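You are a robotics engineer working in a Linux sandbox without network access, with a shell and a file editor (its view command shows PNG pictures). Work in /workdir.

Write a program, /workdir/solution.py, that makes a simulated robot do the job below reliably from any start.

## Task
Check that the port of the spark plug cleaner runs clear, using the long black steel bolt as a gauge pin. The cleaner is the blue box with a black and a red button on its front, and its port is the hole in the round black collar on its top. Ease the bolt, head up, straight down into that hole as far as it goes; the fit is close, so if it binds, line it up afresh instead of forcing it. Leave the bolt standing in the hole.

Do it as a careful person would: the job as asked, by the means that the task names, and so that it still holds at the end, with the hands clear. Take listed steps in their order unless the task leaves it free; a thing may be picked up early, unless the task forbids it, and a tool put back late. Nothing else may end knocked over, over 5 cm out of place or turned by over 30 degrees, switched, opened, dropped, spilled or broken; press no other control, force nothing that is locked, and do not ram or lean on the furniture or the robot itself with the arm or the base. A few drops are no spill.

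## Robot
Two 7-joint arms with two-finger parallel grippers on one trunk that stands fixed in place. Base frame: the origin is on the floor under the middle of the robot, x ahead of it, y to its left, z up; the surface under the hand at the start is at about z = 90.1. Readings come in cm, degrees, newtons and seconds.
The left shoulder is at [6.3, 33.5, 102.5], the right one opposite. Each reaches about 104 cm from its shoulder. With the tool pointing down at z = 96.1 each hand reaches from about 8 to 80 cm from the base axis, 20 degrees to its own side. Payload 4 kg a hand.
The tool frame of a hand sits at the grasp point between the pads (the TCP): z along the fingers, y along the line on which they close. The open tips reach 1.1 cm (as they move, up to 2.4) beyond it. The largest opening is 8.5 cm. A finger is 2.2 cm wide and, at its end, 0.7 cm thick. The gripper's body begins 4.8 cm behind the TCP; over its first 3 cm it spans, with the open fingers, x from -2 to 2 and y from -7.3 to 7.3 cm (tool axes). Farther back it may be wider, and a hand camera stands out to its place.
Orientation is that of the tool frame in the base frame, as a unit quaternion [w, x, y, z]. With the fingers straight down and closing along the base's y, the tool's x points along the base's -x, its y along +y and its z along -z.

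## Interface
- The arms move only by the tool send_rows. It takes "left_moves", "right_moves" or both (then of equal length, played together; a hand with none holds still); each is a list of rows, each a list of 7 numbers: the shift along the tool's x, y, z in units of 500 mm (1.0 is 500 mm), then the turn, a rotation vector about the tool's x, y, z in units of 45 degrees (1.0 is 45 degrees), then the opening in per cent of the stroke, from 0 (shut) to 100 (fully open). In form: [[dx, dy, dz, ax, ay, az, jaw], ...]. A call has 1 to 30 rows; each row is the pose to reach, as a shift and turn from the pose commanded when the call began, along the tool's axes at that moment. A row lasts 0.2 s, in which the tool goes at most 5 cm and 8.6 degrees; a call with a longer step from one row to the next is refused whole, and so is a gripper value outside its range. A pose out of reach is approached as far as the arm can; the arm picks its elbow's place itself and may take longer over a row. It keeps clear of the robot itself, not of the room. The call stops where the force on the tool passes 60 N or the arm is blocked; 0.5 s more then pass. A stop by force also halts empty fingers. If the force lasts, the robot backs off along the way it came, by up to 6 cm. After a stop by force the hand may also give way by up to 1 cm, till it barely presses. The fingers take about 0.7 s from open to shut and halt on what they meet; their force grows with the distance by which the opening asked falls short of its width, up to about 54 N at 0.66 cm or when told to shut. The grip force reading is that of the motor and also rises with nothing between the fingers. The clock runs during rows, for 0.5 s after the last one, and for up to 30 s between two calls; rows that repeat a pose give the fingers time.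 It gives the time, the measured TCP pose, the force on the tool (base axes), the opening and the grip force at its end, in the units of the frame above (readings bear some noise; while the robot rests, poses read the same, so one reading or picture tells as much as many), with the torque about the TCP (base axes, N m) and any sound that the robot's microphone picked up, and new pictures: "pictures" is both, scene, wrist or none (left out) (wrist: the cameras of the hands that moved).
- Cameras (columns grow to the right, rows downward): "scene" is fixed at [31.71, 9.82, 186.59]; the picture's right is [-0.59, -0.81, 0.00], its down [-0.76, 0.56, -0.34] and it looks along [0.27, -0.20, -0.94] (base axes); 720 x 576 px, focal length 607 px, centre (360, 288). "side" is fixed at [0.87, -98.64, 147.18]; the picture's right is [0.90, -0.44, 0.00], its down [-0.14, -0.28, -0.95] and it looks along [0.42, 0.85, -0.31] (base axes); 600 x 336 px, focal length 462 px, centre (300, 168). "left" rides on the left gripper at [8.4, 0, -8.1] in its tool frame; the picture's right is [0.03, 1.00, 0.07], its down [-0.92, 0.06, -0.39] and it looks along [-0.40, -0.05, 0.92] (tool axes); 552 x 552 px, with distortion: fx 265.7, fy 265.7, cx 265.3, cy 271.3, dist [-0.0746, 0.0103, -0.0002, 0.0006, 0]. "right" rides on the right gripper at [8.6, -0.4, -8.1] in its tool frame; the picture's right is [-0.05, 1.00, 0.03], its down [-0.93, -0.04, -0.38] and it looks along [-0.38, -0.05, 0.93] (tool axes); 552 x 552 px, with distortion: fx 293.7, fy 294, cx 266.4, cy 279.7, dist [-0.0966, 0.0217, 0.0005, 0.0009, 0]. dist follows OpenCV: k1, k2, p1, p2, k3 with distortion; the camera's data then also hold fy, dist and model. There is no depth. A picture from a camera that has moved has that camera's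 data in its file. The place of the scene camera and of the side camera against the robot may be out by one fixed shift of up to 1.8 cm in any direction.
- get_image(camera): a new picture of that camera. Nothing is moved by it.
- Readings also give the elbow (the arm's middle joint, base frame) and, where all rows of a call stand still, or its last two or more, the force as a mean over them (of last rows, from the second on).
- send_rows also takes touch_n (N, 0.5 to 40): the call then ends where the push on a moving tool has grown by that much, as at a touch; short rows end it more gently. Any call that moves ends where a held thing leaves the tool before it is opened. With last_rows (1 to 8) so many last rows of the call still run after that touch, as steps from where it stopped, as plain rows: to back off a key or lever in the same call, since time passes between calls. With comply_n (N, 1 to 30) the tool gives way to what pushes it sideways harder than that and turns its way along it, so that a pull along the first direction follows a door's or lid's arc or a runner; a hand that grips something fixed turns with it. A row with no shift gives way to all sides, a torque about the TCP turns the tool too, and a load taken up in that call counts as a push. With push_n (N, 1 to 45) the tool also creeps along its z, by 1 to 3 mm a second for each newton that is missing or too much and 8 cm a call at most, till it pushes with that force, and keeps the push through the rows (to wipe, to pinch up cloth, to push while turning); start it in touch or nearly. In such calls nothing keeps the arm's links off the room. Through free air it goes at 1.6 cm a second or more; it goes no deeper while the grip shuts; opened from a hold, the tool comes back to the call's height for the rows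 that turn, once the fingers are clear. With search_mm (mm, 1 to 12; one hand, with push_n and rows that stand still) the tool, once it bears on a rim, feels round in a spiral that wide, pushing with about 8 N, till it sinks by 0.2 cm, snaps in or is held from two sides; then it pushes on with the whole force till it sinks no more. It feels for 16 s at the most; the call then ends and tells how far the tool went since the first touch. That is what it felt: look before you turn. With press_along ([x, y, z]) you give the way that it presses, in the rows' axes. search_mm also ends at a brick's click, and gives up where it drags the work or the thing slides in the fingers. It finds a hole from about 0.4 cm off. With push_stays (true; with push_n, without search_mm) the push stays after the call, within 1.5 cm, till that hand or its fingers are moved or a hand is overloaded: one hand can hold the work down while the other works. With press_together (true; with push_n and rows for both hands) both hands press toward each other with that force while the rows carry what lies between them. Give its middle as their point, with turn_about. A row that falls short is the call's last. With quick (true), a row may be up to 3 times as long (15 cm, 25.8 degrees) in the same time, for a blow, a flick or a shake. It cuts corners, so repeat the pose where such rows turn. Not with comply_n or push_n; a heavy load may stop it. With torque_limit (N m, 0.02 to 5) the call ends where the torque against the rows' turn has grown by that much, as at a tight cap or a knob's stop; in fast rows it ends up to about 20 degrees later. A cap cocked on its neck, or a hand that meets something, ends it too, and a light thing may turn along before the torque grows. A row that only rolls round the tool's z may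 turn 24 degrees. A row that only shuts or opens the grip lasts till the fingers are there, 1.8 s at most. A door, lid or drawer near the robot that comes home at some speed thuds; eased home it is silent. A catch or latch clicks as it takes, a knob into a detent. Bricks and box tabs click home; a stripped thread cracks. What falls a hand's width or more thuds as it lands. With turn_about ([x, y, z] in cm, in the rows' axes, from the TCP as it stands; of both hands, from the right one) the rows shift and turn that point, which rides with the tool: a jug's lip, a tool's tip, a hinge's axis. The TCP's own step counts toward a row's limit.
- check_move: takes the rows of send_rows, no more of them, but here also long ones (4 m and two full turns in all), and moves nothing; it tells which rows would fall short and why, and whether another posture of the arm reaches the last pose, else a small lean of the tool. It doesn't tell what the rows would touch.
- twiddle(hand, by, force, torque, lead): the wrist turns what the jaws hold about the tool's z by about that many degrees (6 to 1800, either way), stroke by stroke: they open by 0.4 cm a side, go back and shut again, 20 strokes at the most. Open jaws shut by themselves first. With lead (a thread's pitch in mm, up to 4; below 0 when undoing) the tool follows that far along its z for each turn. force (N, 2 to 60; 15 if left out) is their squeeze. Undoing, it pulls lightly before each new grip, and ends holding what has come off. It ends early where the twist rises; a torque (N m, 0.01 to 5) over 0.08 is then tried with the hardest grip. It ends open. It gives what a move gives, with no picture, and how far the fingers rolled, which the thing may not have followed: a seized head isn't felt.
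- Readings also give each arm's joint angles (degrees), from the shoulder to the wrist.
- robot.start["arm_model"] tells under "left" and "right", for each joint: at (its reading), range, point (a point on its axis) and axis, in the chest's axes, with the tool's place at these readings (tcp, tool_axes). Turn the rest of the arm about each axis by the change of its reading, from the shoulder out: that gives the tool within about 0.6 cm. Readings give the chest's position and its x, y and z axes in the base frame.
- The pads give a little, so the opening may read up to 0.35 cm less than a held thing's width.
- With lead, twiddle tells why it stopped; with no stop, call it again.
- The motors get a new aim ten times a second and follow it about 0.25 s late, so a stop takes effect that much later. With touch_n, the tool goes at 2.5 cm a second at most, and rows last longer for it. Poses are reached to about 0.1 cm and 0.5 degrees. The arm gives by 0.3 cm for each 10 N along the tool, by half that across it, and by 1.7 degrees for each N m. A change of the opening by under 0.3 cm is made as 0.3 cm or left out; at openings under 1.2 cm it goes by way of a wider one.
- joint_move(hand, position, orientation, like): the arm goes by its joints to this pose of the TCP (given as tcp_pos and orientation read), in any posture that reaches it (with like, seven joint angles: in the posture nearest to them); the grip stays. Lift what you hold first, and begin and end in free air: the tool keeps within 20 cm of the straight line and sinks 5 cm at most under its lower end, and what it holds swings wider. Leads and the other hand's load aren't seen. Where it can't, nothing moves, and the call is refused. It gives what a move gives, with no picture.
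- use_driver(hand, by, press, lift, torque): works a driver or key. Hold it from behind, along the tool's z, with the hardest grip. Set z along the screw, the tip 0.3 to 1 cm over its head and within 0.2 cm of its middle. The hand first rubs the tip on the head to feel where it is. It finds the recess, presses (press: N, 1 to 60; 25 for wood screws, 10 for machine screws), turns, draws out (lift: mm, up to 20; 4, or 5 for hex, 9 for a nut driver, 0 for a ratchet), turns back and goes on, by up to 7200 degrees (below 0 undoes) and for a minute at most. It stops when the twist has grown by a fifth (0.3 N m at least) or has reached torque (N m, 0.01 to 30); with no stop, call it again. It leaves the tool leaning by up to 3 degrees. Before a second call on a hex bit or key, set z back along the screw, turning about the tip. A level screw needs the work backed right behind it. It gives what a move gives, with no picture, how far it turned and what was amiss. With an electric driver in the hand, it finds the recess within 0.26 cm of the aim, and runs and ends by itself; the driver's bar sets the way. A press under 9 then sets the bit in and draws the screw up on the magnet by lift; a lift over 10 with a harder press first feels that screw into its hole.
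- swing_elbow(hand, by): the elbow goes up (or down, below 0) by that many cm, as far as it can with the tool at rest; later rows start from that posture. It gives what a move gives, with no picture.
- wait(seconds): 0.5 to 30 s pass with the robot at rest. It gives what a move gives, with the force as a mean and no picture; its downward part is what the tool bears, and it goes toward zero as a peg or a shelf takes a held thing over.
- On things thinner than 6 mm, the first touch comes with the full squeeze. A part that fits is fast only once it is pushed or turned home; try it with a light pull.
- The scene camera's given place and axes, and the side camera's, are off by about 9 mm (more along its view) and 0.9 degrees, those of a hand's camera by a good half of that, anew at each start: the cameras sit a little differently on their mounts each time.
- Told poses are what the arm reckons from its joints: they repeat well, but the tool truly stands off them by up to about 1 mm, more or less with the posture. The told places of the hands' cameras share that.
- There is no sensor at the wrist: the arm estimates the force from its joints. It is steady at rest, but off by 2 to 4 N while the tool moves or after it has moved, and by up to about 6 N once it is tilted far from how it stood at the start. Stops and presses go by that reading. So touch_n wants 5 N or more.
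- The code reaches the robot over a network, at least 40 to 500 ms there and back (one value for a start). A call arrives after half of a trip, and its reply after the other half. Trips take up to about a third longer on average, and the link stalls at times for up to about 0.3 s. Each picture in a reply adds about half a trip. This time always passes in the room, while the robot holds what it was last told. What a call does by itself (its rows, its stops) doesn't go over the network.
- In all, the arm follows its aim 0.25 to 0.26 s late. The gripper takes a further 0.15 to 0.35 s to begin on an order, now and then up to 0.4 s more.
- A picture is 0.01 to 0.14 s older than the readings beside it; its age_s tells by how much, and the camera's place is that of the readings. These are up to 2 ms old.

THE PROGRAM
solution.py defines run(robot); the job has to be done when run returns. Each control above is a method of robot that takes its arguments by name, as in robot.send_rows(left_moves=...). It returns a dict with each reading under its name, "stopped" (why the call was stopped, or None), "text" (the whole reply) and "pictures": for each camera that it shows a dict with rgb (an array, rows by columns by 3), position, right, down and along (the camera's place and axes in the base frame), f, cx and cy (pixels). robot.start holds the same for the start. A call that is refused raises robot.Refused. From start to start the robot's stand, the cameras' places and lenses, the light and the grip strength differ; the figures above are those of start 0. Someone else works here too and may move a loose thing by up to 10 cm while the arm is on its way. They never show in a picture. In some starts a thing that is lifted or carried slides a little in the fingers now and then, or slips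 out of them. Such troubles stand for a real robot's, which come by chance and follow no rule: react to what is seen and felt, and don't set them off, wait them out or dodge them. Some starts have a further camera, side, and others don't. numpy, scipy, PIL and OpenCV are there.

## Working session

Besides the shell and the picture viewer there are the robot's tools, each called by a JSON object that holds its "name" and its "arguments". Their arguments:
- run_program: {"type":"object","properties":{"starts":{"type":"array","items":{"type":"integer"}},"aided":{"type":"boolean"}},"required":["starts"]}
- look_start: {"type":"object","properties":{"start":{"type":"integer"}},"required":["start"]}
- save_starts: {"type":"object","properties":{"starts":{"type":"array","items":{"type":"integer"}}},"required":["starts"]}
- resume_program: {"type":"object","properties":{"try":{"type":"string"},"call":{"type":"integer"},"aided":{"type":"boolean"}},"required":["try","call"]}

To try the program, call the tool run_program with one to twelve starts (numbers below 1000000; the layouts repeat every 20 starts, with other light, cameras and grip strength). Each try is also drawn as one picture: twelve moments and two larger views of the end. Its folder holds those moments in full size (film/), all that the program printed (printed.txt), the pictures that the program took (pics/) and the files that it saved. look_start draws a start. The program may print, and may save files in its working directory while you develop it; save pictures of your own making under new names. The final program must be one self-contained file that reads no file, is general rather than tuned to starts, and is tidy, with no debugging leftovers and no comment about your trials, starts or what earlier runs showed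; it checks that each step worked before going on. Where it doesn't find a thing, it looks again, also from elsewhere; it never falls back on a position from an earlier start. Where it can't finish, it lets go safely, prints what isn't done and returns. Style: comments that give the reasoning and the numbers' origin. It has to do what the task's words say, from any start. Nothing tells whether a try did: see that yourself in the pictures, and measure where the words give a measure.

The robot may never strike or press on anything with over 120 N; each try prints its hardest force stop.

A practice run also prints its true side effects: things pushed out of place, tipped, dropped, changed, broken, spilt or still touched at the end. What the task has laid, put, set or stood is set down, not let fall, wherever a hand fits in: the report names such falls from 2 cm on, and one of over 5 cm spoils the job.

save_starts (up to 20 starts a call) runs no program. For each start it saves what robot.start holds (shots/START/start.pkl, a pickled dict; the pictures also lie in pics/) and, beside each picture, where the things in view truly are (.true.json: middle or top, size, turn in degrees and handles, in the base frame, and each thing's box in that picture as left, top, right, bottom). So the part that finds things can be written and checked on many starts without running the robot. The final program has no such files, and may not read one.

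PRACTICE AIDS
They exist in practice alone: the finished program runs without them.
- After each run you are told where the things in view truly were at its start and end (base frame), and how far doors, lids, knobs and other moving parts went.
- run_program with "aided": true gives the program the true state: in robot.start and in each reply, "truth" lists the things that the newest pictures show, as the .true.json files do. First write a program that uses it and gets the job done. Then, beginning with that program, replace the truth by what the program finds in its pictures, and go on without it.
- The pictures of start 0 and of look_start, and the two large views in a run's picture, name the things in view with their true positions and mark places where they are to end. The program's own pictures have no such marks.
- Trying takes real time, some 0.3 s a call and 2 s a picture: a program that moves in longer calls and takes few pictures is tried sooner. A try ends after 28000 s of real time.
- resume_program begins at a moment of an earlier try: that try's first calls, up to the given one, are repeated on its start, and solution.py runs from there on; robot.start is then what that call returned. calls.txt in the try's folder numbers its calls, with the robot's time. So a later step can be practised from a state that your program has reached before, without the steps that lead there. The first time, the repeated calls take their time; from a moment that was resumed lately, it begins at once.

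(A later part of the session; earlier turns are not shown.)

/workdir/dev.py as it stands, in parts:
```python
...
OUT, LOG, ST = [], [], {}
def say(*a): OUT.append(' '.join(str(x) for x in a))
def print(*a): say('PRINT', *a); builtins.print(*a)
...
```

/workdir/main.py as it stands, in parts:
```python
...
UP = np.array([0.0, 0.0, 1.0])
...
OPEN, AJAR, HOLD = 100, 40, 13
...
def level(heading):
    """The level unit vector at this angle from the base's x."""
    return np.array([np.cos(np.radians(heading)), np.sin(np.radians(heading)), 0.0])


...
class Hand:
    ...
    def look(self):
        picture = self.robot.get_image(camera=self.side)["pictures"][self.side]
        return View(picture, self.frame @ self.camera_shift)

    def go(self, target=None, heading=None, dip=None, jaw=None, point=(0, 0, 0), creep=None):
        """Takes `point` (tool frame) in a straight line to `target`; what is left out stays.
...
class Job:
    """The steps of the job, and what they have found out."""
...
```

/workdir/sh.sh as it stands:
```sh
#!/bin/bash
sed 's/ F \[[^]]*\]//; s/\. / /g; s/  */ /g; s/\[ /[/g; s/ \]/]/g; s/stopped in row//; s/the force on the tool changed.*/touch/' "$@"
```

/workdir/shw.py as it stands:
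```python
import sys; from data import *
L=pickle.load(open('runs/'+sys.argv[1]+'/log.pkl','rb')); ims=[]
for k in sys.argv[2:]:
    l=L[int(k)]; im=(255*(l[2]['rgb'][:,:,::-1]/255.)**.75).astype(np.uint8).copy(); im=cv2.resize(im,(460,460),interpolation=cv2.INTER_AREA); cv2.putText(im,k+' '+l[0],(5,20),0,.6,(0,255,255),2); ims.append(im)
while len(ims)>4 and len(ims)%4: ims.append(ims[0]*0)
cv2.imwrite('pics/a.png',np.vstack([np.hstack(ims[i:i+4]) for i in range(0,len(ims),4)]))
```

```bash
cd /workdir && ./sh.sh runs/009_start115/out.txt | cut -c1-200
```

```text
 sw park l 8.1 [44.02 40.03 119.99] [9.8 90.1] w 8.52 [5 11 22 66 -4 104 5] 
 sw park r 16.2 [44.02 -40.04 120] [-9.9 89.9] w 8.52 [6 11 22 66 -4 103 5] 
FIT search -1 [1.0, 0.23, 0.33] [89.26 3.59 99.14]
FIT search -1 [1.0, 0.76] mid [51.97 -1.85 91.42] ang [5.2 88]
 sw calibrate_camera r 22.5 [45.29 13.49 107.99] [50.1 40.1] w 8.52 [42 14 -9 106 10 11 -9] 
 go calibrate_camera r 23.3 [45.3 13.48 107.99] [50.1 40.1] w 8.52 0.1 [42 14 -9 106 10 11 -9] 
FIT calibrate_camera 0 [0.98] [0.55 0.36 -0.53]
 sw survey_port r 28.5 [45.19 13.48 110.05] [50.3 0.3] w 8.52 [26 32 -31 132 -3 -71 17] 
 go survey_port r 30.8 [69.37 1.86 110.01] [5 -0.1] w 8.52 0.1 [31 42 -21 103 -43 -71 35] 
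FIT survey_port 1 [1.0, 0.38, 0.51] [88.08 1.91 99.27] err [0.58 0.01 -0.23]
 go survey_port r 32.5 [81.88 4.84 110.24] [4.9 -0.1] w 8.52 0.0 [28 52 -18 77 -42 -56 44] 
 go survey_port r 33.7 [82.33 -2.07 110.27] [5.1 -0.1] w 8.52 0.0 [21 48 -19 86 -34 -55 37] 
FIT survey_port 3 [0.97] [87.64 1.95 99.35] err [0.14 0.05 -0.15]
 go back_away r 34.7 [82.34 -2.09 110.39] [5.1 -0.1] w 8.52 0.1 [21 48 -19 86 -34 -55 37] 
 go back_away r 36.3 [67.68 0.23 110.32] [5.2 -0.1] w 8.52 0.1 [29 40 -22 107 -42 -73 34] 
 go back_away r 38.7 [43.39 15.1 110.47] [52.1 0] w 8.52 0.0 [28 32 -32 132 -4 -70 17] 
 sw pick_up r 46.0 [49.51 -3.52 104.32] [35 75.] w 8.52 [26 20 -10 85 4 60 -2] 
FIT pick_up 4 [0.99, 0.62, 0.31, 0.41, 0.29, 0.37] mid [50.82 -3.02 91.34] ang [4.4 87.8] tool [-2.06 0.42 12.88] err [0.02 0.08 -0.06] tilt 92
 go close_in r 49.1 [52.68 -2.95 99.93] [4.1 94.1] w 3.44 0.2 [30 39 -3 59 0 86 -29] 
FIT close_in 5 [1.0] mid [50.78 -3.05 91.19] ang [4.5 88.3] tool [-1.27 -0.07 8.85] err [-0.02 0.05 -0.21] tilt 92
 go close_in r 50.4 [52.19 -2.93 94.94] [4.2 93.7] w 3.44 0.0 [30 40 -3 67 0 76 -29] 
FIT close_in 6 [1.0] mid [50.84 -3.09 91.33] ang [4.4 87.7] tool [-1.13 0.06 3.69] err [0.04 0.01 -0.07] tilt 92
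 go close_in r 53.5 [52.28 -2.99 92.84] [4.7 93.7] w 3.44 0.0 [30 41 -3 69 0 73 -28]  11 (right hand): touch
 go close_in r 54.3 [52.28 -2.98 93.06] [4.7 93.7] w 3.44 0.1 [30 41 -3 69 0 74 -28] 
 go pick_up r 55.7 [52.26 -3 93.04] [4.7 94.3] w 1.4 21.5 [30 41 -3 68 0 74 -28] 
 go pick_up r 56.5 [52.27 -3 95.56] [4.7 94.1] w 1.4 21.8 [30 40 -3 66 0 78 -28] 
 go stand_and_regrip r 58.5 [43.4 14.94 95.54] [52.6 94.1] w 1.4 21.8 [48 50 -12 47 10 88 -4] 
 go stand_and_regrip r 62.1 [42.29 13.63 99.84] [52.4 6.2] w 1.28 18.5 [59 40 10 138 2 -82 -7] 
FIT stand_and_regrip 7 [1.0] mid [43.42 15.14 96.75] ang [52.4 6.1] tool [-2.86 -0.01 2.21] err [0.02 0.04 0.05] tilt 174
 go stand_and_regrip r 63.8 [42.31 13.52 99.23] [52.4 3.2] w 1.28 18.3 [58 45 9 138 1 -90 -6] 
 go stand_and_regrip r 66.1 [42.34 13.54 98.49] [52.5 3.2] w 1.28 17.8 [58 46 9 138 1 -91 -6]  8 (right hand): touch
FIT stand_and_regrip 8 [1.0] mid [43.61 15.19 95.53] ang [52.5 3] tool [-2.84 -0.01 2.25] err [0.11 0.09 0.13] tilt 177
 go stand_and_regrip r 67.7 [42.33 13.54 98.46] [52.5 3.2] w 3.44 0.0 [58 46 9 138 1 -91 -6] 
 go stand_and_regrip r 68.4 [43.16 14.6 98.3] [52.4 0.1] w 3.44 0.1 [58 50 9 135 0 -95 -7] 
 go stand_and_regrip r 69.6 [43.11 14.58 98.26] [52.4 -0.1] w 1.16 0.0 [58 50 9 135 0 -95 -7] 
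PRINT Setback: the bolt has slipped: the jaws read 1.16 cm.
 go withdraw r 70.8 [43.12 14.57 98.27] [52.4 0.1] w 3.44 0.0 [58 50 9 135 0 -95 -7] 
 go withdraw r 71.6 [41.28 12.18 98.27] [52.4 -0] w 3.44 0.1 [58 51 8 141 0 -102 -6] 
 go withdraw r 72.5 [41.34 12.12 104.28] [52.4 -0] w 3.44 0.1 [58 38 9 141 2 -89 -5] 
 sw park r 83.0 [44.04 -40.02 119.98] [-9.8 90.2] w 3.44 [5 11 22 66 -4 104 5] 
FIT search 8 [1.0, 0.62] mid [48.23 20.45 91.8] ang [75.1 87.7]
 sw calibrate_camera l 88.9 [45.77 -12.97 108.3] [-49.7 40] w 8.52 [38 14 -12 106 12 11 -10] 
 go calibrate_camera l 89.7 [45.78 -12.99 108.33] [-49.7 40] w 8.52 0.0 [38 14 -12 105 11 11 -10] 
FIT calibrate_camera 9 [0.98] [0.39 0.81 -0.52]
 sw survey_port l 94.8 [45.72 -13.05 110.34] [-49.6 -0] w 8.52 [25 31 -31 132 -3 -71 16] 
 go survey_port l 97.2 [67.76 0.26 110.32] [4.7 -0.1] w 8.52 0.1 [35 42 -21 100 -55 -78 40] 
FIT survey_port 10 [1.0, 0.37, 0.25] [87.89 2.01 99.22] err [0.39 0.11 -0.28]
 go survey_port l 99.2 [81.64 5.03 110.29] [4.8 0.1] w 8.52 0.1 [25 48 -17 84 -46 -62 42] 
 go survey_port l 100.5 [82.2 -2.07 110.15] [4.9 0] w 8.52 0.0 [31 54 -18 72 -52 -62 51] 
FIT survey_port 12 [0.98] [87.62 1.86 99.21] err [0.12 -0.04 -0.29]
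 go back_away l 101.5 [82.16 -2.04 110.24] [4.7 0.1] w 8.52 0.1 [31 54 -18 73 -52 -62 51] 
 go back_away l 103.1 [67.76 0.14 110.26] [4.5 0] w 8.52 0.0 [36 42 -20 100 -55 -78 40] 
 go back_away l 105.2 [45.7 -13.09 110.12] [-49.1 -0] w 8.52 0.1 [27 31 -30 132 -4 -71 16] 
 sw pick_up l 112.4 [45.37 21.31 104.24] [-17.2 75.2] w 8.52 [5 5 -12 104 1 56 0] 
FIT pick_up 13 [0.99, 0.59, 0.29, 0.38, 0.23, 0.35] mid [47.21 19.1 91.17] ang [74.7 87.9] tool [-1 1.55 13.26] err [0.11 0.1 -0.13] tilt 93
 go close_in l 117.1 [47.75 20.95 99.65] [74.6 93.8] w 3.4 0.3 [12 20 -2 92 -4 69 -87] 
FIT close_in 14 [0.99] mid [47.13 19.05 91.17] ang [74.5 88.5] tool [-1.42 -0.09 8.59] err [0.03 0.05 -0.13] tilt 93
 go close_in l 118.5 [47.45 20.42 94.96] [74.5 93.9] w 3.4 0.1 [13 22 -2 97 -4 60 -87] 
FIT close_in 15 [0.99] mid [47.18 19.1 91.22] ang [74.5 87.9] tool [-1.09 0.1 3.82] err [0.08 0.1 -0.08] tilt 93
 go close_in l 122.2 [47.56 20.41 92.84] [74.6 94.2] w 3.4 0.6 [12 24 -2 100 -4 56 -86]  12 (left hand): touch
 go close_in l 123.0 [47.57 20.44 93.05] [74.6 94.3] w 3.4 0.2 [12 24 -2 99 -4 57 -86] 
 go pick_up l 124.1 [47.57 20.44 93.05] [74.6 94.3] w 1.32 14.1 [12 24 -2 99 -4 57 -86] 
 go pick_up l 124.9 [47.58 20.35 95.57] [74.6 94.2] w 1.08 0.0 [13 22 -1 97 -4 61 -86] 
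PRINT Setback: the bolt has slipped: the jaws read 1.08 cm.
 go withdraw l 126.3 [47.59 20.35 95.55] [74.6 94.2] w 3.4 0.1 [13 22 -1 97 -4 61 -86] 
 go withdraw l 127.2 [47.63 20.62 98.53] [74.6 94.2] w 3.4 0.0 [12 20 -1 94 -4 66 -86] 
 go withdraw l 128.2 [47.66 20.6 104.25] [74.6 94.2] w 3.4 0.1 [13 18 -1 86 -4 76 -87] 
 sw park l 133.6 [43.96 40.01 119.97] [9.9 90] w 3.4 [2 11 17 66 -4 103 4] 
FIT search 15 [1.0, 0.5] mid [51.02 19.13 91.61] ang [53.2 87.8]
 sw pick_up l 137.2 [48.09 19.98 104.22] [-17.6 75] w 3.4 [4 9 -15 100 3 56 -3] 
FIT pick_up 16 [0.87, 0.45, 0.35, 0.44, 0.33, 0.44] mid [50.02 17.78 91.19] ang [53.2 88.2] tool [-0.95 1.54 13.24] err [0.02 0.18 -0.11] tilt 93
 go close_in l 141.4 [51.25 19.31 99.73] [53 94.3] w 3.4 0.1 [11 26 -5 82 -2 73 -68] 
FIT close_in 17 [0.9] mid [49.97 17.71 91.18] ang [52.7 88.2] tool [-1.41 -0.07 8.68] err [-0.03 0.11 -0.12] tilt 93
 go close_in l 142.8 [50.82 18.88 94.91] [52.4 93.9] w 3.4 0.1 [12 28 -5 88 -2 65 -68] 
FIT close_in 18 [0.85] mid [50.01 17.73 91.29] ang [52.6 87.6] tool [-1.15 0.05 3.71] err [0.01 0.13 -0.01] tilt 93
 go close_in l 146.5 [50.81 18.86 92.8] [52.9 93.8] w 3.4 0.2 [12 29 -5 90 -2 62 -68]  12 (left hand): touch
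 go close_in l 147.3 [50.82 18.86 93.02] [52.9 93.9] w 3.4 0.0 [12 29 -5 90 -2 62 -68] 
 go pick_up l 148.5 [50.82 18.86 93.02] [52.9 93.9] w 1.32 14.9 [12 29 -5 90 -2 62 -68] 
 go pick_up l 149.3 [50.84 18.87 95.51] [52.9 93.9] w 1.12 0.0 [12 28 -4 88 -2 66 -68] 
PRINT Setback: the bolt has slipped: the jaws read 1.12 cm.
 go withdraw l 150.5 [50.84 18.86 95.51] [52.9 93.9] w 3.4 0.5 [12 28 -4 88 -2 66 -68] 
 go withdraw l 151.2 [50.94 19.03 98.49] [52.9 93.8] w 3.4 0.0 [12 26 -4 84 -2 71 -68] 
 go withdraw l 152.2 [50.94 19.05 104.23] [52.9 93.8] w 3.4 0.0 [12 24 -4 77 -2 81 -68] 
 sw park l 156.7 [44.01 40.01 120.01] [9.9 89.9] w 3.4 [2 11 17 66 -4 103 4] 
FIT search 18 [0.97, 0.69] mid [51.22 19.18 91.58] ang [50.8 87.8]
 sw pick_up l 160.3 [48.31 20.09 104.17] [-17.6 75.3] w 3.4 [1 10 -18 99 4 57 -3] 
FIT pick_up 19 [0.9, 0.47, 0.37, 0.44, 0.36, 0.44] mid [50.2 17.77 91.19] ang [50.2 88.2] tool [-0.87 1.62 13.19] err [0.1 0.07 -0.11] tilt 93
 go close_in l 164.6 [51.5 19.16 99.81] [50.2 94] w 3.4 0.0 [11 26 -5 82 -2 73 -66] 
FIT close_in 20 [0.93] mid [50.14 17.73 91.18] ang [49.9 88.3] tool [-1.36 -0.19 8.74] err [0.04 0.03 -0.12] tilt 93
 go close_in l 165.9 [51.03 18.89 94.82] [50.1 93.9] w 3.4 0.1 [12 28 -5 88 -1 66 -66] 
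FIT close_in 21 [0.91] mid [50.25 17.76 91.26] ang [50 87.7] tool [-1.12 0.13 3.65] err [0.15 0.06 -0.04] tilt 93
 go close_in l 169.7 [51.09 18.87 92.82] [50.1 93.7] w 3.4 0.1 [12 30 -5 90 -1 62 -66]  12 (left hand): touch
 go close_in l 170.4 [51.09 18.85 93.02] [50.1 93.7] w 3.4 0.1 [12 30 -5 90 -1 63 -66] 
 go pick_up l 171.6 [51.1 18.86 93.03] [49.6 93.9] w 1.36 14.9 [12 30 -5 90 -1 63 -65] 
 go pick_up l 172.4 [51.1 18.87 95.5] [49.6 93.7] w 1.32 14.7 [12 28 -5 87 -1 66 -65] 
 go stand_and_regrip l 176.0 [45.88 -13.08 95.58] [-49.6 93.7] w 1.32 15.3 [40 51 -24 47 18 88 -8] 
 go stand_and_regrip l 179.8 [44.65 -11.64 99.62] [-49.7 6.4] w 1.32 15.0 [61 41 18 138 3 -82 -12] 
FIT stand_and_regrip 22 [0.98] mid [45.72 -12.97 98.12] ang [-49.7 0.2] tool [-1.3 0.04 1.86] err [0.02 -0.07 0.02] tilt 180
 go stand_and_regrip l 182.7 [44.66 -11.67 97.69] [-49.7 5.6] w 1.32 14.3 [61 46 17 138 2 -88 -12] 
 go stand_and_regrip l 185.1 [44.67 -11.73 96.94] [-49.7 5.4] w 1.32 14.7 [60 48 16 138 2 -89 -12]  9 (left hand): touch
FIT stand_and_regrip 23 [0.99] mid [45.74 -13.05 95.45] ang [-49.7 -0.6] tool [-1.32 0.04 1.83] err [0.04 -0.05 0.05] tilt 179
 go stand_and_regrip l 187.1 [44.67 -11.73 96.95] [-49.7 5.9] w 3.36 0.0 [61 47 16 138 2 -88 -12] 
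 go stand_and_regrip l 187.9 [45.43 -12.67 98.12] [-49.3 0] w 3.36 0.0 [60 51 15 136 -1 -95 -12] 
 go stand_and_regrip l 189.1 [45.43 -12.66 98.04] [-49.4 -0] w 1.32 15.3 [60 51 15 136 -1 -96 -12] 
 go ease_in l 190.5 [50.43 -12.22 110.32] [-49.4 0.1] w 1.28 14.2 [57 30 20 129 11 -69 -14] 
 go ease_in l 192.7 [67.77 0.03 110.15] [4.6 0.1] w 1.24 13.7 [70 44 33 102 -66 -50 23] 
 go ease_in l 194.1 [81.61 1.38 110.27] [5 0.] w 1.24 13.2 [55 53 34 80 -65 -38 27] 
FIT ease_in 24 [0.96] mid [82.26 1.47 107.4] ang [5 0.1] tool [-2.87 -0.04 0.65] err [0.06 0.07 0.1] tilt 180
 go ease_in l 195.8 [86.98 1.8 110.27] [5 0.] w 1.24 14.1 [50 57 34 70 -68 -33 32] 
 go ease_in l 196.6 [86.95 1.81 109.73] [5 0.] w 1.24 13.2 [50 57 34 70 -68 -34 31] 
 go ease_in l 197.4 [87.01 1.75 109.73] [4.9 0] w 1.24 13.5 [50 58 34 70 -68 -33 31] 
 go ease_in l 203.4 [86.99 1.76 107.37] [5 -0.4] w 1.24 13.7 [50 60 33 70 -65 -35 27]  27 (left hand): touch
FIT ease_in 25 [1.0] mid [87.66 1.83 104.49] ang [5 -0.2] tool [-2.89 -0.02 0.65] err [0.06 0.03 0.09] tilt 180
 go let_go l 205.4 [87 1.8 107.26] [4.9 -0.4] w 3.4 0.0 [50 60 33 70 -65 -35 27] 
 go let_go l 206.7 [78.02 0.94 107.9] [5 -0.5] w 3.4 0.0 [59 52 33 87 -62 -44 21] 
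FIT let_go 26 [0.0] mid [87.62 1.86 104.16] ang [4.9 -0] tool [-3.82 -0.09 9.61] err [4.52 -1.34 2.56] tilt 79
 go let_go l 208.2 [72.98 0.54 108.33] [4.9 -0.4] w 3.4 0.0 [64 49 32 95 -63 -48 21] 
FIT let_go 27 [0.0] mid [87.62 1.86 104.16] ang [4.9 -0] tool [-4.28 -0.09 14.67] err [4.52 -1.34 2.56] tilt 79
PRINT Setback: the bolt isn't seen standing in the port.
 go withdraw l 209.3 [73.03 0.52 108.31] [5 -0.4] w 3.4 0.0 [64 49 32 95 -63 -48 21] 
 go withdraw l 210.1 [70.02 0.31 108.35] [5 -0.4] w 3.4 0.0 [67 47 32 99 -64 -50 20] 
 go back_away l 210.8 [70.05 0.17 110.22] [5 -0.4] w 3.4 0.0 [67 45 33 98 -65 -49 23] 
 go back_away l 211.8 [67.63 0.24 110.21] [5 -0.4] w 3.4 0.0 [70 44 32 102 -66 -52 23] 
 go back_away l 214.7 [45.86 -13.09 110.21] [-49.8 0.1] w 3.4 0.0 [64 28 21 133 4 -70 -11] 
 go withdraw l 216.2 [45.85 -13.09 110.22] [-49.8 0.1] w 3.4 0.0 [64 28 21 133 4 -70 -11] 
 sw park l 225.7 [43.99 40 120] [10 90.] w 3.4 [6 11 22 66 -4 103 5] 
FIT search 27 [] 
FIT search 27 [0.39] mid [69.29 7.73 95.13] ang [0 -0.]
 sw search l 230.2 [49.99 10.01 118.19] [-28.1 45] w 3.4 [15 -4 -11 102 -4 37 4] 
FIT search 28 [0.51, 0.5, 0.41, 0.39, 0.27, 0.3] mid [49.58 4.53 91.23] ang [158.8 87.8]
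FIT search 28 [0.32, 0.44] mid [50.13 3.3 95.26] ang [0 -0.]
 sw park l 236.0 [43.96 40 120] [9.6 89.7] w 3.4 [1 11 15 66 -3 103 4] 
 sw search r 240.1 [49.98 -9.97 118.25] [28.4 45] w 3.44 [17 -4 -9 102 -4 37 4] 
FIT search 29 [0.45, 0.43, 0.51, 0.57, 0.31, 0.41] mid [49.08 -4.48 90.99] ang [-157.9 87.7]
FIT search 29 [] 
 sw park r 245.5 [43.95 -39.99 120] [-9.8 89.9] w 3.44 [2 11 16 66 -3 103 4] 
 sw search l 247.8 [49.97 9.91 118.13] [-28.2 70.1] w 3.4 [19 11 -12 73 3 76 -2] 
FIT search 30 [0.49, 0.44, 0.42, 0.41, 0.38, 0.3] mid [38.33 10.22 91.27] ang [161.5 87.9]
FIT search 30 [0.43, 0.4, 0.29] mid [70.33 7.35 95.32] ang [-0 0.2]
 sw park l 251.8 [43.97 40.05 120] [10 90.1] w 3.4 [2 11 18 66 -4 103 4] 
 sw search r 254.2 [49.98 -9.96 118.17] [28.3 70] w 3.44 [18 11 -12 73 3 76 -2] 
FIT search 31 [0.43, 0.6, 0.35, 0.44, 0.34, 0.38] mid [37.67 -10.34 91.32] ang [-160.9 87.8]
 sw park r 257.6 [44 -40.05 120.05] [-9.9 90] w 3.44 [3 11 18 66 -4 103 4] 
 sw pick_up r 260.8 [35.22 -12.11 104.19] [36.3 75.1] w 3.44 [21 -2 -14 111 -1 56 2] 
FIT pick_up 32 [0.47, 0.43] mid [31.51 -20.43 90.81] ang [46.9 87.6] tool [-11.08 4.5 10.9] err [-51.59 -23.63 -10.79] tilt 79
FIT pick_up 32 [0.23, 0.28] mid [33.66 -17.72 95.26] ang [-0 -0.5] tool [-6.72 3.59 7.46] err [-49.44 -20.92 -6.34] tilt 79
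PRINT Setback: the bolt isn't where it was seen.
 go withdraw r 262.5 [35.26 -12.14 104.2] [36.2 75.3] w 3.44 0.0 [21 -2 -14 111 -1 56 2] 
 go withdraw r 263.3 [34.65 -12.59 107.14] [36.2 75.1] w 3.44 0.1 [20 -4 -13 108 -2 62 3] 
 go withdraw r 264.1 [34.62 -12.58 107.11] [36.2 75.3] w 3.44 0.1 [20 -4 -14 108 -2 62 3] 
 sw park r 266.9 [44.03 -40.05 120.05] [-9.6 89.8] w 3.44 [2 11 17 66 -3 103 4] 
FIT search 32 [] 
FIT search 32 [0.42] mid [69.3 7.65 95.12] ang [0 -0.]
 sw search l 271.4 [49.99 10.01 118.15] [-28.3 44.9] w 3.4 [16 -4 -10 102 -4 37 4] 
FIT search 33 [0.53, 0.53, 0.43, 0.35, 0.27, 0.3] mid [49.68 4.69 91.24] ang [-23.9 87.8]
FIT search 33 [0.39, 0.45] mid [50.15 3.32 95.3] ang [0 -0.]
 sw park l 277.1 [43.97 40.01 120.03] [9.8 90] w 3.4 [1 11 15 66 -3 103 4] 
 sw search r 281.1 [50.01 -9.98 118.23] [28.1 45.2] w 3.44 [15 -4 -10 102 -4 38 4] 
FIT search 34 [0.29, 0.43, 0.48, 0.57, 0.31, 0.39] mid [48.93 -4.41 91.11] ang [-158.8 87.8]
FIT search 34 [] 
 sw park r 286.5 [43.97 -40.07 119.99] [-9.8 90] w 3.44 [1 11 16 66 -3 103 4] 
 sw search l 288.7 [50.06 9.96 118.15] [-28.6 70.1] w 3.4 [18 11 -12 72 3 76 -1] 
FIT search 35 [0.54, 0.42, 0.44, 0.4, 0.37, 0.32] mid [39.11 10.02 91.63] ang [161.9 87.7]
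FIT search 35 [0.39, 0.35, 0.3] mid [70.36 7.29 95.25] ang [-0 0.3]
 sw park l 292.9 [43.99 40.01 119.97] [9.8 89.8] w 3.4 [4 11 19 67 -4 103 5] 
 sw search r 295.1 [49.95 -9.97 118.2] [28.4 70.2] w 3.44 [19 11 -11 72 2 77 -1] 
FIT search 36 [0.35, 0.33, 0.45, 0.59, 0.35, 0.38] mid [37.33 -10.29 91.18] ang [-160.9 87.9]
FIT search 36 [0.44, 0.37, 0.43] mid [38.36 -10.32 95.23] ang [-0 0.1]
 sw park r 299.1 [43.98 -40.02 120.05] [-9.8 90] w 3.44 [4 11 19 66 -4 103 4] 
PRINT Setback: no camera shows the bolt.
FIT search 36 [] 
FIT search 36 [0.35] mid [69.29 7.7 95.13] ang [0 -0.]
 sw search l 303.5 [50.02 10.03 118.22] [-28.2 45.3] w 3.4 [16 -4 -10 102 -4 38 4] 
FIT search 37 [0.53, 0.5, 0.4, 0.37, 0.26, 0.32] mid [49.54 4.56 91.42] ang [158.8 87.8]
FIT search 37 [0.37, 0.46] mid [50.13 3.3 95.26] ang [-0 0.]
 sw park l 309.4 [43.95 40 119.94] [9.6 89.8] w 3.4 [1 11 16 67 -3 103 4] 
 sw search r 313.5 [50.01 -9.98 118.25] [28.3 45.1] w 3.44 [14 -4 -11 102 -4 37 5] 
FIT search 38 [0.31, 0.41, 0.5, 0.55, 0.31, 0.38] mid [49.01 -4.55 91.37] ang [-156.4 87.8]
FIT search 38 [] 
 sw park r 318.9 [43.97 -40 120.02] [-10 90.1] w 3.44 [3 11 18 66 -4 103 4] 
 sw search l 321.2 [49.95 9.97 118.2] [-28.3 70.1] w 3.4 [19 11 -11 73 3 76 -1] 
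FIT search 39 [0.52, 0.39, 0.44, 0.41, 0.39, 0.35] mid [38.99 9.93 91.47] ang [162.5 87.7]
FIT search 39 [0.42, 0.37, 0.31] mid [70.34 7.29 95.29] ang [-0 0.2]
 sw park l 325.4 [43.97 40.04 120.01] [9.9 90] w 3.4 [3 11 18 66 -3 103 4] 
 sw search r 327.7 [49.97 -9.98 118.22] [28.2 70.1] w 3.44 [18 11 -12 72 3 76 -2] 
FIT search 40 [0.33, 0.36, 0.45, 0.57, 0.43, 0.48] mid [37.53 -10.36 91.27] ang [-161.2 87.8]
FIT search 40 [0.33, 0.2, 0.3] mid [40.74 -9.52 95.17] ang [-0 0.1]
 sw park r 331.7 [43.93 -40.03 120.07] [-9.8 89.9] w 3.44 [2 11 17 66 -3 103 4] 
PRINT Setback: no camera shows the bolt.
PRINT Not done: the bolt doesn't stand in the port, so the port isn't checked.
END long M14 bolt [83.1, 3.2, 101.6] 79
END plug port [87.5, 1.9, 99.5] None
```

```bash
cd /workdir && ls runs/009_start115 && grep -n -E "19[5-9]\.|20[0-9]\." runs/009_start115/calls.txt | cut -c1-200 | head -20; head -3 runs/009_start115/calls.txt
```

```text
calls.txt
film
film.png
log.pkl
out.txt
pics
printed.txt
solution.py
108:108 195.8 s send_rows
109:109 196.6 s send_rows
110:110 197.4 s send_rows
111:111 203.4 s send_rows
112:112 203.5 s get_image
113:113 205.4 s send_rows
114:114 206.7 s send_rows
115:115 206.8 s get_image
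116:116 208.2 s send_rows
117:117 208.2 s get_image
118:118 209.3 s send_rows
1 8.1 s joint_move
2 16.2 s joint_move
3 16.3 s get_image
```

```bash
cd /workdir && cat > exp1.py <<'EOF'

def run(robot):
    try:
        job = Job(robot); hand = job.hands[0]; hand.jaw = HOLD
        def both():
            hand.look(); r = robot.get_image(camera='left')
            say('T', [(t['centre'], t['tilt']) for t in r.get('truth') or [] if t['name']=='long M14 bolt'])
        both()
        hand.go(jaw=AJAR); both()
        robot.wait(seconds=1); both()
        for k in range(6):
            hand.go(hand.position - 0.7 * level(5) + 0.04 * UP); both()
    finally:
        open('out.txt', 'w').write('\n'.join(OUT) + '\n'); pickle.dump(LOG, open('log.pkl', 'wb'))
EOF
cat main.py dev.py exp1.py > solution.py
```

```text
(no output)
```

{"name": "resume_program", "arguments": {"try": "009_start115", "call": 112, "aided": true}}

```text
start 115: the program ran to its end; ended at 214 s after 26 calls; force stops 0; side effects: none; picture: runs/010_start115/film.png
truly, at the start (base frame, cm): long M14 bolt middle [50.8, -3.1, 91.4], turned -85.0 degrees; plug port top [87.5, 1.9, 99.5], turned -85.0 degrees; 68 mm wheel bearing middle [59.2, 22.5, 91.5], turned -68.0 degrees; tail lamp bulb middle [68.2, -9.6, 92.9], turned -139.0 degrees; 68 mm wheel bearing middle [57.3, 39.1, 91.5], turned -33.0 degrees; shop sponge middle [32.3, 50.6, 92.2]
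truly, at the end (base frame, cm): long M14 bolt middle [86.0, 1.7, 104.3], turned -130.0 degrees; plug port top [87.5, 1.9, 99.5], turned -85.0 degrees; spark lead's boot middle [81.6, -5.5, 100.3], turned 5.0 degrees; spark lead middle [91.8, -6.2, 102.6]; spark button middle [76.7, -1.0, 96.0], slid to -0.0 (shut 0.0, open 0.4); blast button middle [76.2, 5.5, 96.0], slid to -0.0 (shut 0.0, open 0.4); plug shield middle [92.7, 2.3, 120.6], turned to 100.0 degrees (shut 0.0, open 100.0); spark plug middle [71.3, 4.7, 91.4], turned -84.0 degrees; spark plug middle [71.1, 8.4, 91.4], turned -86.0 degrees; tail lamp bulb middle [77.7, -15.1, 92.9], turned -48.0 degrees; spark plug middle [71.7, 11.9, 91.4], turned -100.0 degrees; tail lamp bulb middle [68.2, -9.6, 92.9], turned -139.0 degrees; spark plug middle [71.8, 16.2, 91.4], turned -117.0 degrees; bearing packer feed lever middle [79.2, 22.1, 122.5], turned to -0.0 degrees (shut 0.0, open 70.0); bulb tester middle [91.2, -19.9, 94.7], turned -85.0 degrees; bearing packer quill middle [82.3, 28.5, 107.8], slid to -0.0 (shut 0.0, open 7.5)
truly, parts that move: heater dial turns from 0 (shut) to 120 (open) degrees: 0 at the start, 0 to 0 on the way, 0 at the end; bearing packer feed lever turns from 0 (shut) to 70 (open) degrees: -0 at the start, -0 to -0 on the way, -0 at the end; bearing packer quill slides from 0 (shut) to 75 (open) mm: -0 at the start, -0 to -0 on the way, -0 at the end; blast button slides from 0 (shut) to 4 (open) mm: -0 at the start, -0 to -0 on the way, -0 at the end; spark button slides from 0 (shut) to 4 (open) mm: -0 at the start, -0 to -0 on the way, -0 at the end; plug shield turns from 0 (shut) to 100 (open) degrees: 100 at the start, 100 to 100 on the way, 100 at the end; bulb test button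 slides from 0 (shut) to 4 (open) mm: -0 at the start, -0 to -0 on the way, -0 at the end
```

```bash
cd /workdir && cat runs/010_start115/out.txt | cut -c1-200; python3 shw.py 010_start115 0 1 2 3 4 5 6 8
```

```text
T [([87.6, 1.8, 104.4], 180)]
 go run l 205.4 [ 86.97   1.79 107.29] [ 4.9 -0.4] w 3.4 0.2 F [1.8, -0.5, -4.4] [ 50  60  33  70 -65 -35  27] 
T [([87.5, 1.2, 104.5], 173)]
T [([87.5, 1.2, 104.6], 173)]
 go run l 208.3 [ 86.3    1.7  107.36] [ 5.1 -0.4] w 3.4 0.0 F [2.1, 0.4, -4.1] [ 50  59  33  72 -65 -36  26] 
T [([87.2, 1.2, 104.7], 171)]
 go run l 209.3 [ 85.61   1.6  107.35] [ 5.  -0.4] w 3.4 0.1 F [2.3, -0.1, -4.5] [ 51  58  33  73 -64 -37  26] 
T [([86.8, 1.2, 104.8], 168)]
 go run l 210.4 [ 84.87   1.56 107.47] [ 4.9 -0.4] w 3.4 0.2 F [1.3, 0.2, -4.0] [ 52  58  33  75 -64 -37  25] 
T [([86.4, 1.1, 105.0], 163)]
 go run l 211.4 [ 84.21   1.43 107.49] [ 4.9 -0.4] w 3.4 0.0 F [1.2, -0.1, -4.6] [ 52  57  33  76 -64 -38  25] 
T [([86.0, 1.1, 105.2], 159)]
 go run l 212.6 [ 83.48   1.43 107.58] [ 5.  -0.4] w 3.4 0.1 F [1.1, -0.3, -4.8] [ 53  57  33  78 -63 -39  24] 
T [([86.0, 1.7, 104.3], 158)]
 go run l 213.7 [ 82.82   1.39 107.56] [ 5.  -0.4] w 3.4 0.1 F [2.3, -0.2, -4.3] [ 54  56  33  79 -63 -39  24] 
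T [([86.0, 1.7, 104.3], 158)]
```

View /workdir/pics/a.png

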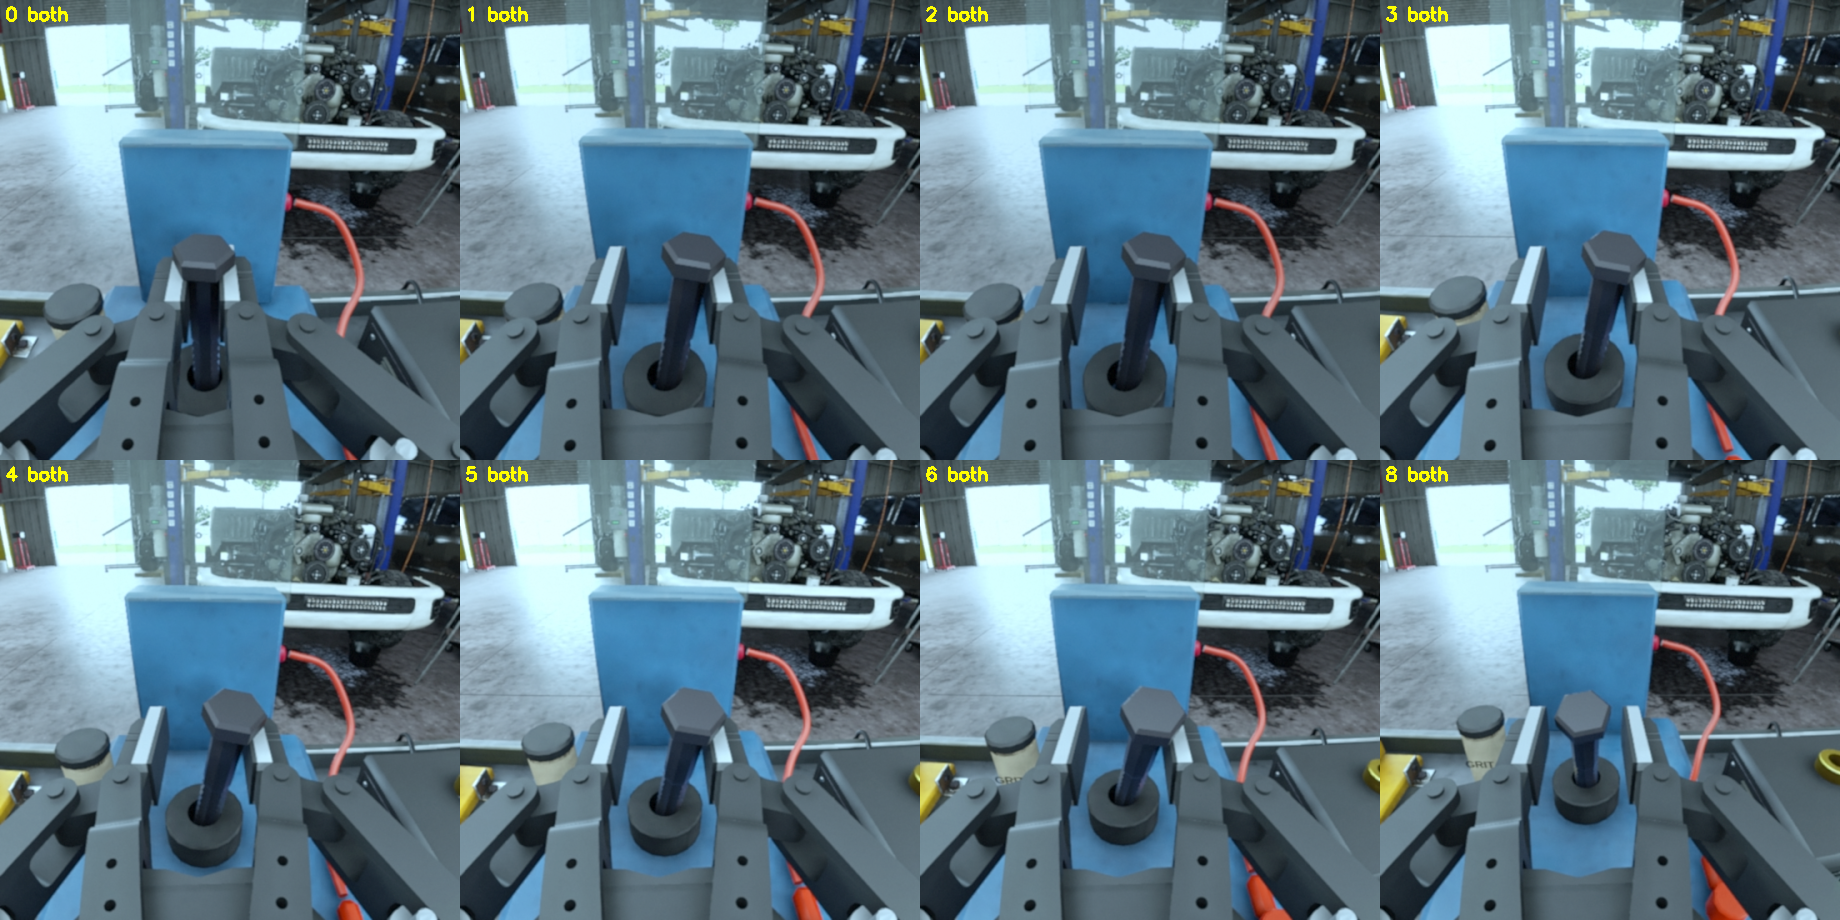

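```bash
cd /workdir && grep -E " (6[5-9]|12[2-5]|14[6-9])\." runs/009_start115/calls.txt; cat > exp1.py <<'EOF'

def run(robot):
    try:
        job = Job(robot); hand = job.hands[0]; hand.jaw = AJAR
        def both():
            hand.look()
            say('T', [(t['centre'], t['tilt']) for t in ST['truth'] if t['name']=='long M14 bolt'])
        both()
        hand.go(jaw=HOLD); both()
        for k in range(6):
            hand.go(hand.position + 0.4 * UP); both()
    finally:
        open('out.txt', 'w').write('\n'.join(OUT) + '\n'); pickle.dump(LOG, open('log.pkl', 'wb'))
EOF
cat main.py dev.py exp1.py > solution.py
```

```text
32 66.1 s send_rows
33 66.1 s get_image
34 67.7 s send_rows
35 68.4 s send_rows
36 69.6 s send_rows
61 122.2 s send_rows
62 123.0 s send_rows
63 124.1 s send_rows
64 124.9 s send_rows
76 146.5 s send_rows
77 147.3 s send_rows
78 148.5 s send_rows
79 149.3 s send_rows
```

{"name": "resume_program", "arguments": {"try": "009_start115", "call": 62, "aided": true}}

```text
start 115: the program ran to its end; ended at 130 s after 15 calls; force stops 0; side effects: long bolt is still touched; picture: runs/011_start115/film.png
truly, at the start (base frame, cm): long M14 bolt middle [50.8, -3.1, 91.4], turned -85.0 degrees; plug port top [87.5, 1.9, 99.5], turned -85.0 degrees; 68 mm wheel bearing middle [59.2, 22.5, 91.5], turned -68.0 degrees; tail lamp bulb middle [68.2, -9.6, 92.9], turned -139.0 degrees; 68 mm wheel bearing middle [57.3, 39.1, 91.5], turned -33.0 degrees; shop sponge middle [32.3, 50.6, 92.2]
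truly, at the end (base frame, cm): long M14 bolt middle [47.2, 19.0, 92.9], turned -11.0 degrees; plug port top [87.5, 1.9, 99.5], turned -85.0 degrees; 68 mm wheel bearing middle [59.2, 22.5, 91.5], turned -68.0 degrees; 68 mm wheel bearing middle [57.3, 39.1, 91.5], turned -33.0 degrees; spark plug middle [71.8, 16.2, 91.4], turned -117.0 degrees; spark plug middle [71.7, 11.9, 91.4], turned -100.0 degrees; spark plug middle [71.1, 8.4, 91.4], turned -86.0 degrees; spark plug middle [71.3, 4.7, 91.4], turned -84.0 degrees; 68 mm wheel bearing middle [67.8, 43.0, 91.5], turned -69.0 degrees; blast button middle [76.2, 5.5, 96.0], slid to -0.0 (shut 0.0, open 0.4); sanding block middle [51.9, 52.3, 92.0], turned 27.0 degrees; shop sponge middle [32.3, 50.6, 92.2]; spark button middle [76.7, -1.0, 96.0], slid to -0.0 (shut 0.0, open 0.4); tail lamp bulb middle [68.2, -9.6, 92.9], turned -139.0 degrees; heater dial middle [71.1, 48.7, 94.8], turned to 0.0 degrees (shut 0.0, open 120.0); tool battery middle [68.5, -49.4, 93.7], turned -107.0 degrees
truly, parts that move: heater dial turns from 0 (shut) to 120 (open) degrees: 0 at the start, 0 to 0 on the way, 0 at the end; bearing packer feed lever turns from 0 (shut) to 70 (open) degrees: -0 at the start, -0 to -0 on the way, -0 at the end; bearing packer quill slides from 0 (shut) to 75 (open) mm: -0 at the start, -0 to -0 on the way, -0 at the end; blast button slides from 0 (shut) to 4 (open) mm: -0 at the start, -0 to -0 on the way, -0 at the end; spark button slides from 0 (shut) to 4 (open) mm: -0 at the start, -0 to -0 on the way, -0 at the end; plug shield turns from 0 (shut) to 100 (open) degrees: 100 at the start, 100 to 100 on the way, 100 at the end; bulb test button slides from 0 (shut) to 4 (open) mm: -0 at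 the start, -0 to -0 on the way, -0 at the end
```

```bash
cd /workdir && cat runs/011_start115/out.txt | cut -c1-200; python3 shw.py 011_start115 0 1 2 3 4 5 6 7
```

```text
T [([47.1, 19.0, 91.3], 93)]
 go run l 124.3 [47.56 20.43 93.03] [74.6 94.3] w 1.32 15.1 F [1.0, -1.5, -3.0] [ 12  24  -2  99  -4  57 -86] 
T [([47.2, 19.0, 91.3], 93)]
 go run l 125.2 [47.57 20.42 93.47] [74.6 94.3] w 1.36 0.4 F [0.6, -1.9, -3.7] [ 12  23  -2  99  -4  57 -86] 
T [([47.2, 19.0, 91.3], 93)]
 go run l 126.2 [47.58 20.43 93.82] [74.6 94.3] w 1.32 0.2 F [1.1, -1.8, -3.7] [ 12  23  -2  99  -4  58 -86] 
T [([47.2, 19.0, 91.3], 93)]
 go run l 127.1 [47.58 20.35 94.23] [74.6 94.3] w 1.32 14.2 F [1.5, -2.2, -4.6] [ 13  23  -2  98  -4  59 -86] 
T [([47.2, 18.9, 91.8], 93)]
 go run l 128.0 [47.58 20.42 94.62] [74.6 94.3] w 1.32 14.6 F [1.3, -2.2, -4.0] [ 13  22  -2  98  -4  59 -86] 
T [([47.2, 19.0, 92.1], 93)]
 go run l 128.9 [47.53 20.44 95.01] [74.6 94.3] w 1.32 14.2 F [1.0, -2.0, -4.1] [ 13  22  -2  98  -4  60 -86] 
T [([47.2, 19.0, 92.5], 93)]
 go run l 129.9 [47.5  20.42 95.38] [74.6 94.3] w 1.32 14.1 F [1.1, -2.1, -4.2] [ 13  22  -1  97  -4  61 -86] 
T [([47.2, 19.0, 92.9], 93)]
```

View /workdir/pics/a.png

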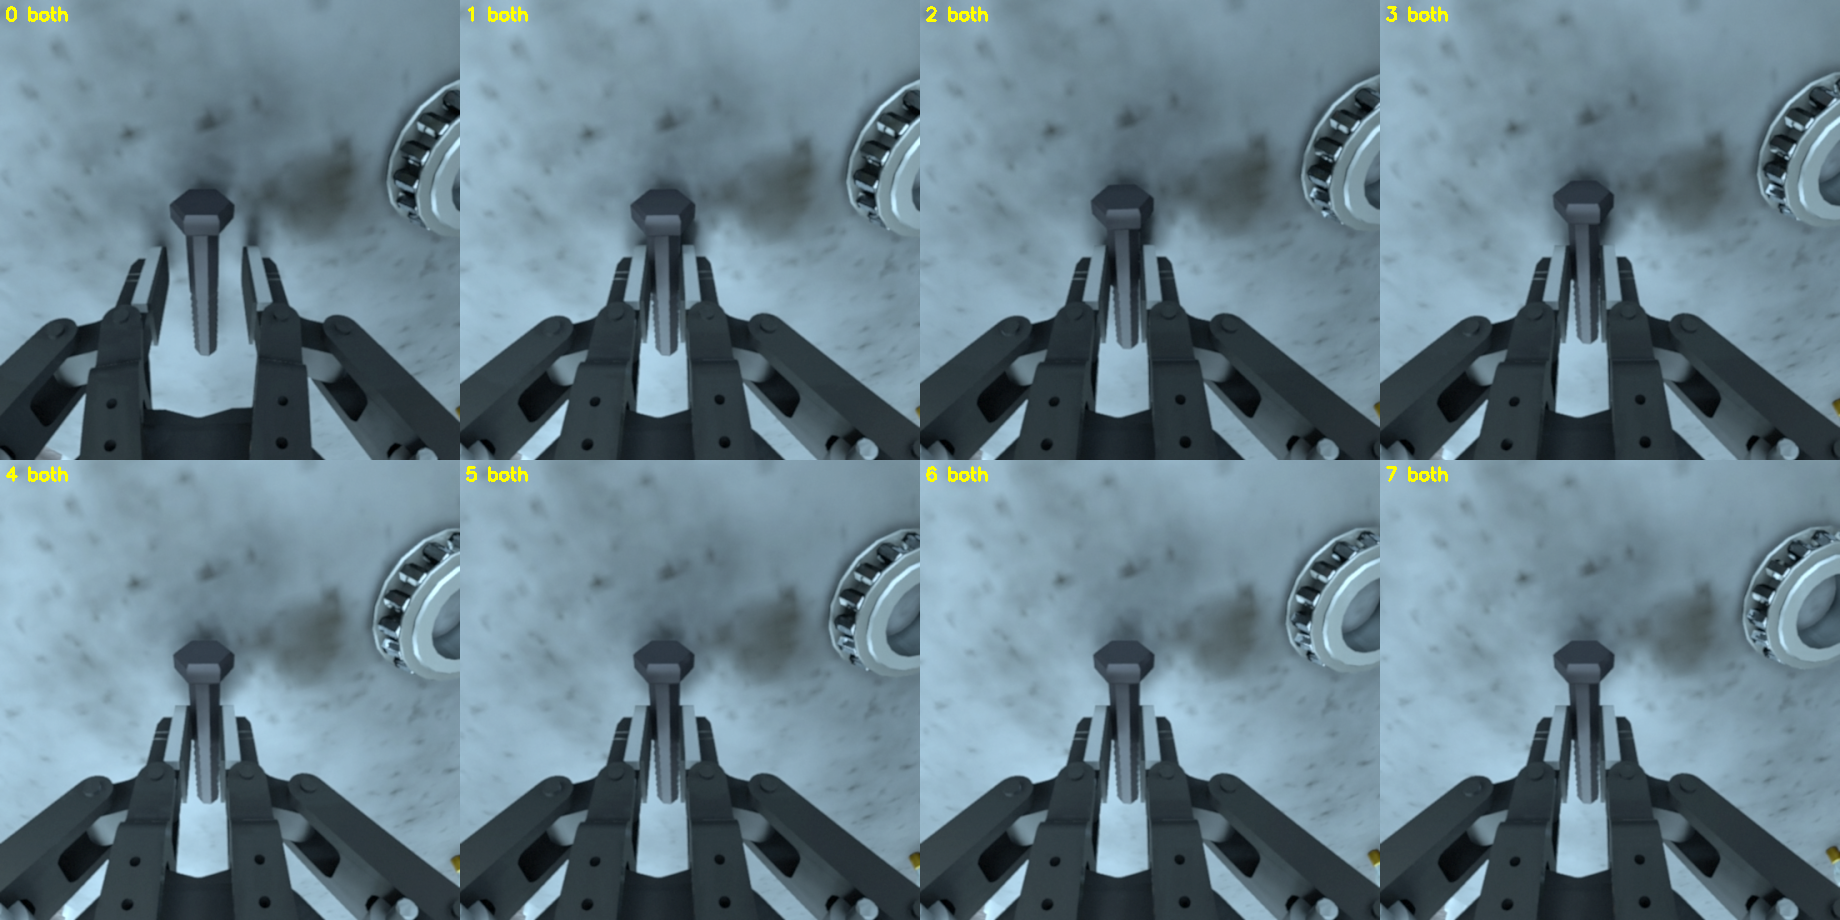

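```bash
cd /workdir && python3 - <<'EOF'
import re,glob,collections
D=collections.defaultdict(list)
for f in sorted(glob.glob('runs/00[6-9]*/out.txt')):
    for l in open(f):
        m=re.match(r'FIT (\w+) (-?\d+) \[([^\]]*)\]',l)
        if m and m.group(3): D[m.group(1)].append(max(map(float,m.group(3).split(','))))
for k,v in D.items():
    v=sorted(v); print(k,len(v),[x for x in v if x<0.9])
EOF
grep -h -A1 "go stand_and_regrip" runs/009_start{0,103,25,29}/out.txt | grep -E "FIT|w 3\." | cut -c1-170 | head -24
```

```text
search 46 [0.33, 0.35, 0.39, 0.39, 0.42, 0.42, 0.43, 0.44, 0.44, 0.45, 0.46, 0.49, 0.51, 0.52, 0.53, 0.53, 0.54, 0.55, 0.57, 0.57, 0.57, 0.59, 0.6, 0.88]
calibrate_camera 12 [0.83]
survey_port 24 []
pick_up 20 [0.28, 0.47, 0.87, 0.87]
close_in 34 [0.0, 0.02, 0.04, 0.14, 0.85]
stand_and_regrip 20 [0.74, 0.76, 0.85, 0.88]
ease_in 16 [0.8]
let_go 9 [0.0, 0.0, 0.85]
FIT stand_and_regrip 14 [0.76] mid [ 37.32 -19.01  98.17] ang [-59.3  -0.5] tool [-1.24 -0.01  1.84] err [ 0.02 -0.01  0.07] tilt 180
FIT stand_and_regrip 15 [1.0] mid [ 37.23 -19.19  95.19] ang [-59.3  -0.5] tool [-1.24  0.    1.83] err [0.03 0.01 0.09] tilt 180
 go stand_and_regrip l 130.7 [ 36.37 -17.73  96.62] [-59.3   6.1] w 3.45 0.0 F [-0.2, -2.0, 1.6] [ 72  48  17 138   1 -88 -13] 
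 go stand_and_regrip l 131.6 [ 36.91 -18.75  97.88] [-59.4  -0. ] w 3.45 0.0 F [-0.8, -0.9, -0.4] [ 71  51  17 136  -1 -95 -13] 
FIT stand_and_regrip 9 [0.88] mid [39.55 17.75 98.92] ang [56.7  0.1] tool [-1.28 -0.03  1.92] err [0.15 0.05 0.12] tilt 180
FIT stand_and_regrip 10 [1.0] mid [39.61 17.61 95.96] ang [56.8 -0.2] tool [-1.27 -0.    1.86] err [0.21 0.01 0.06] tilt 180
 go stand_and_regrip r 80.4 [38.67 16.17 97.42] [56.8  6. ] w 3.4 0.0 F [1.0, 0.1, 2.9] [ 64  46  11 138   1 -87  -8] 
 go stand_and_regrip r 81.3 [39.31 17.2  98.66] [56.8  0. ] w 3.4 0.0 F [1.6, -0.6, 1.7] [ 64  49  11 136   0 -95  -8] 
FIT stand_and_regrip 10 [1.0] mid [ 47.43 -11.47  97.55] ang [-47.5  -0. ] tool [-1.29  0.01  1.8 ] err [0.03 0.03 0.05] tilt 180
FIT stand_and_regrip 11 [0.98] mid [ 47.46 -11.37  94.75] ang [-47.4  -1.2] tool [-2.08  0.03  1.71] err [0.06 0.03 0.05] tilt 179
 go stand_and_regrip l 76.7 [ 46.48 -10.27  97.  ] [-47.4   6.5] w 3.41 0.0 F [1.2, 1.1, -2.4] [ 46  46   0 137   1 -86   0] 
 go stand_and_regrip l 77.5 [ 47.13 -11.04  97.45] [-47.4   0.2] w 3.41 0.5 F [1.8, 1.0, -4.5] [ 46  51   0 135   1 -96   0] 
FIT stand_and_regrip 7 [1.0] mid [42.61 15.44 97.79] ang [53.6 -0.3] tool [-1.31  0.06  1.78] err [ 0.01 -0.06 -0.01] tilt 179
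FIT stand_and_regrip 8 [0.98] mid [42.67 15.47 94.79] ang [53.5 -0.2] tool [-1.31  0.05  1.75] err [ 0.07 -0.03 -0.01] tilt 179
 go stand_and_regrip r 81.8 [41.67 14.19 96.27] [53.6  5.8] w 3.4 0.1 F [-0.4, -0.7, 0.3] [ 59  48   9 138   2 -90  -7] 
 go stand_and_regrip r 82.8 [42.26 15.04 97.39] [53.6  0.2] w 3.4 0.1 F [1.1, -1.2, -1.8] [ 59  52   9 136   0 -96  -7] 
```

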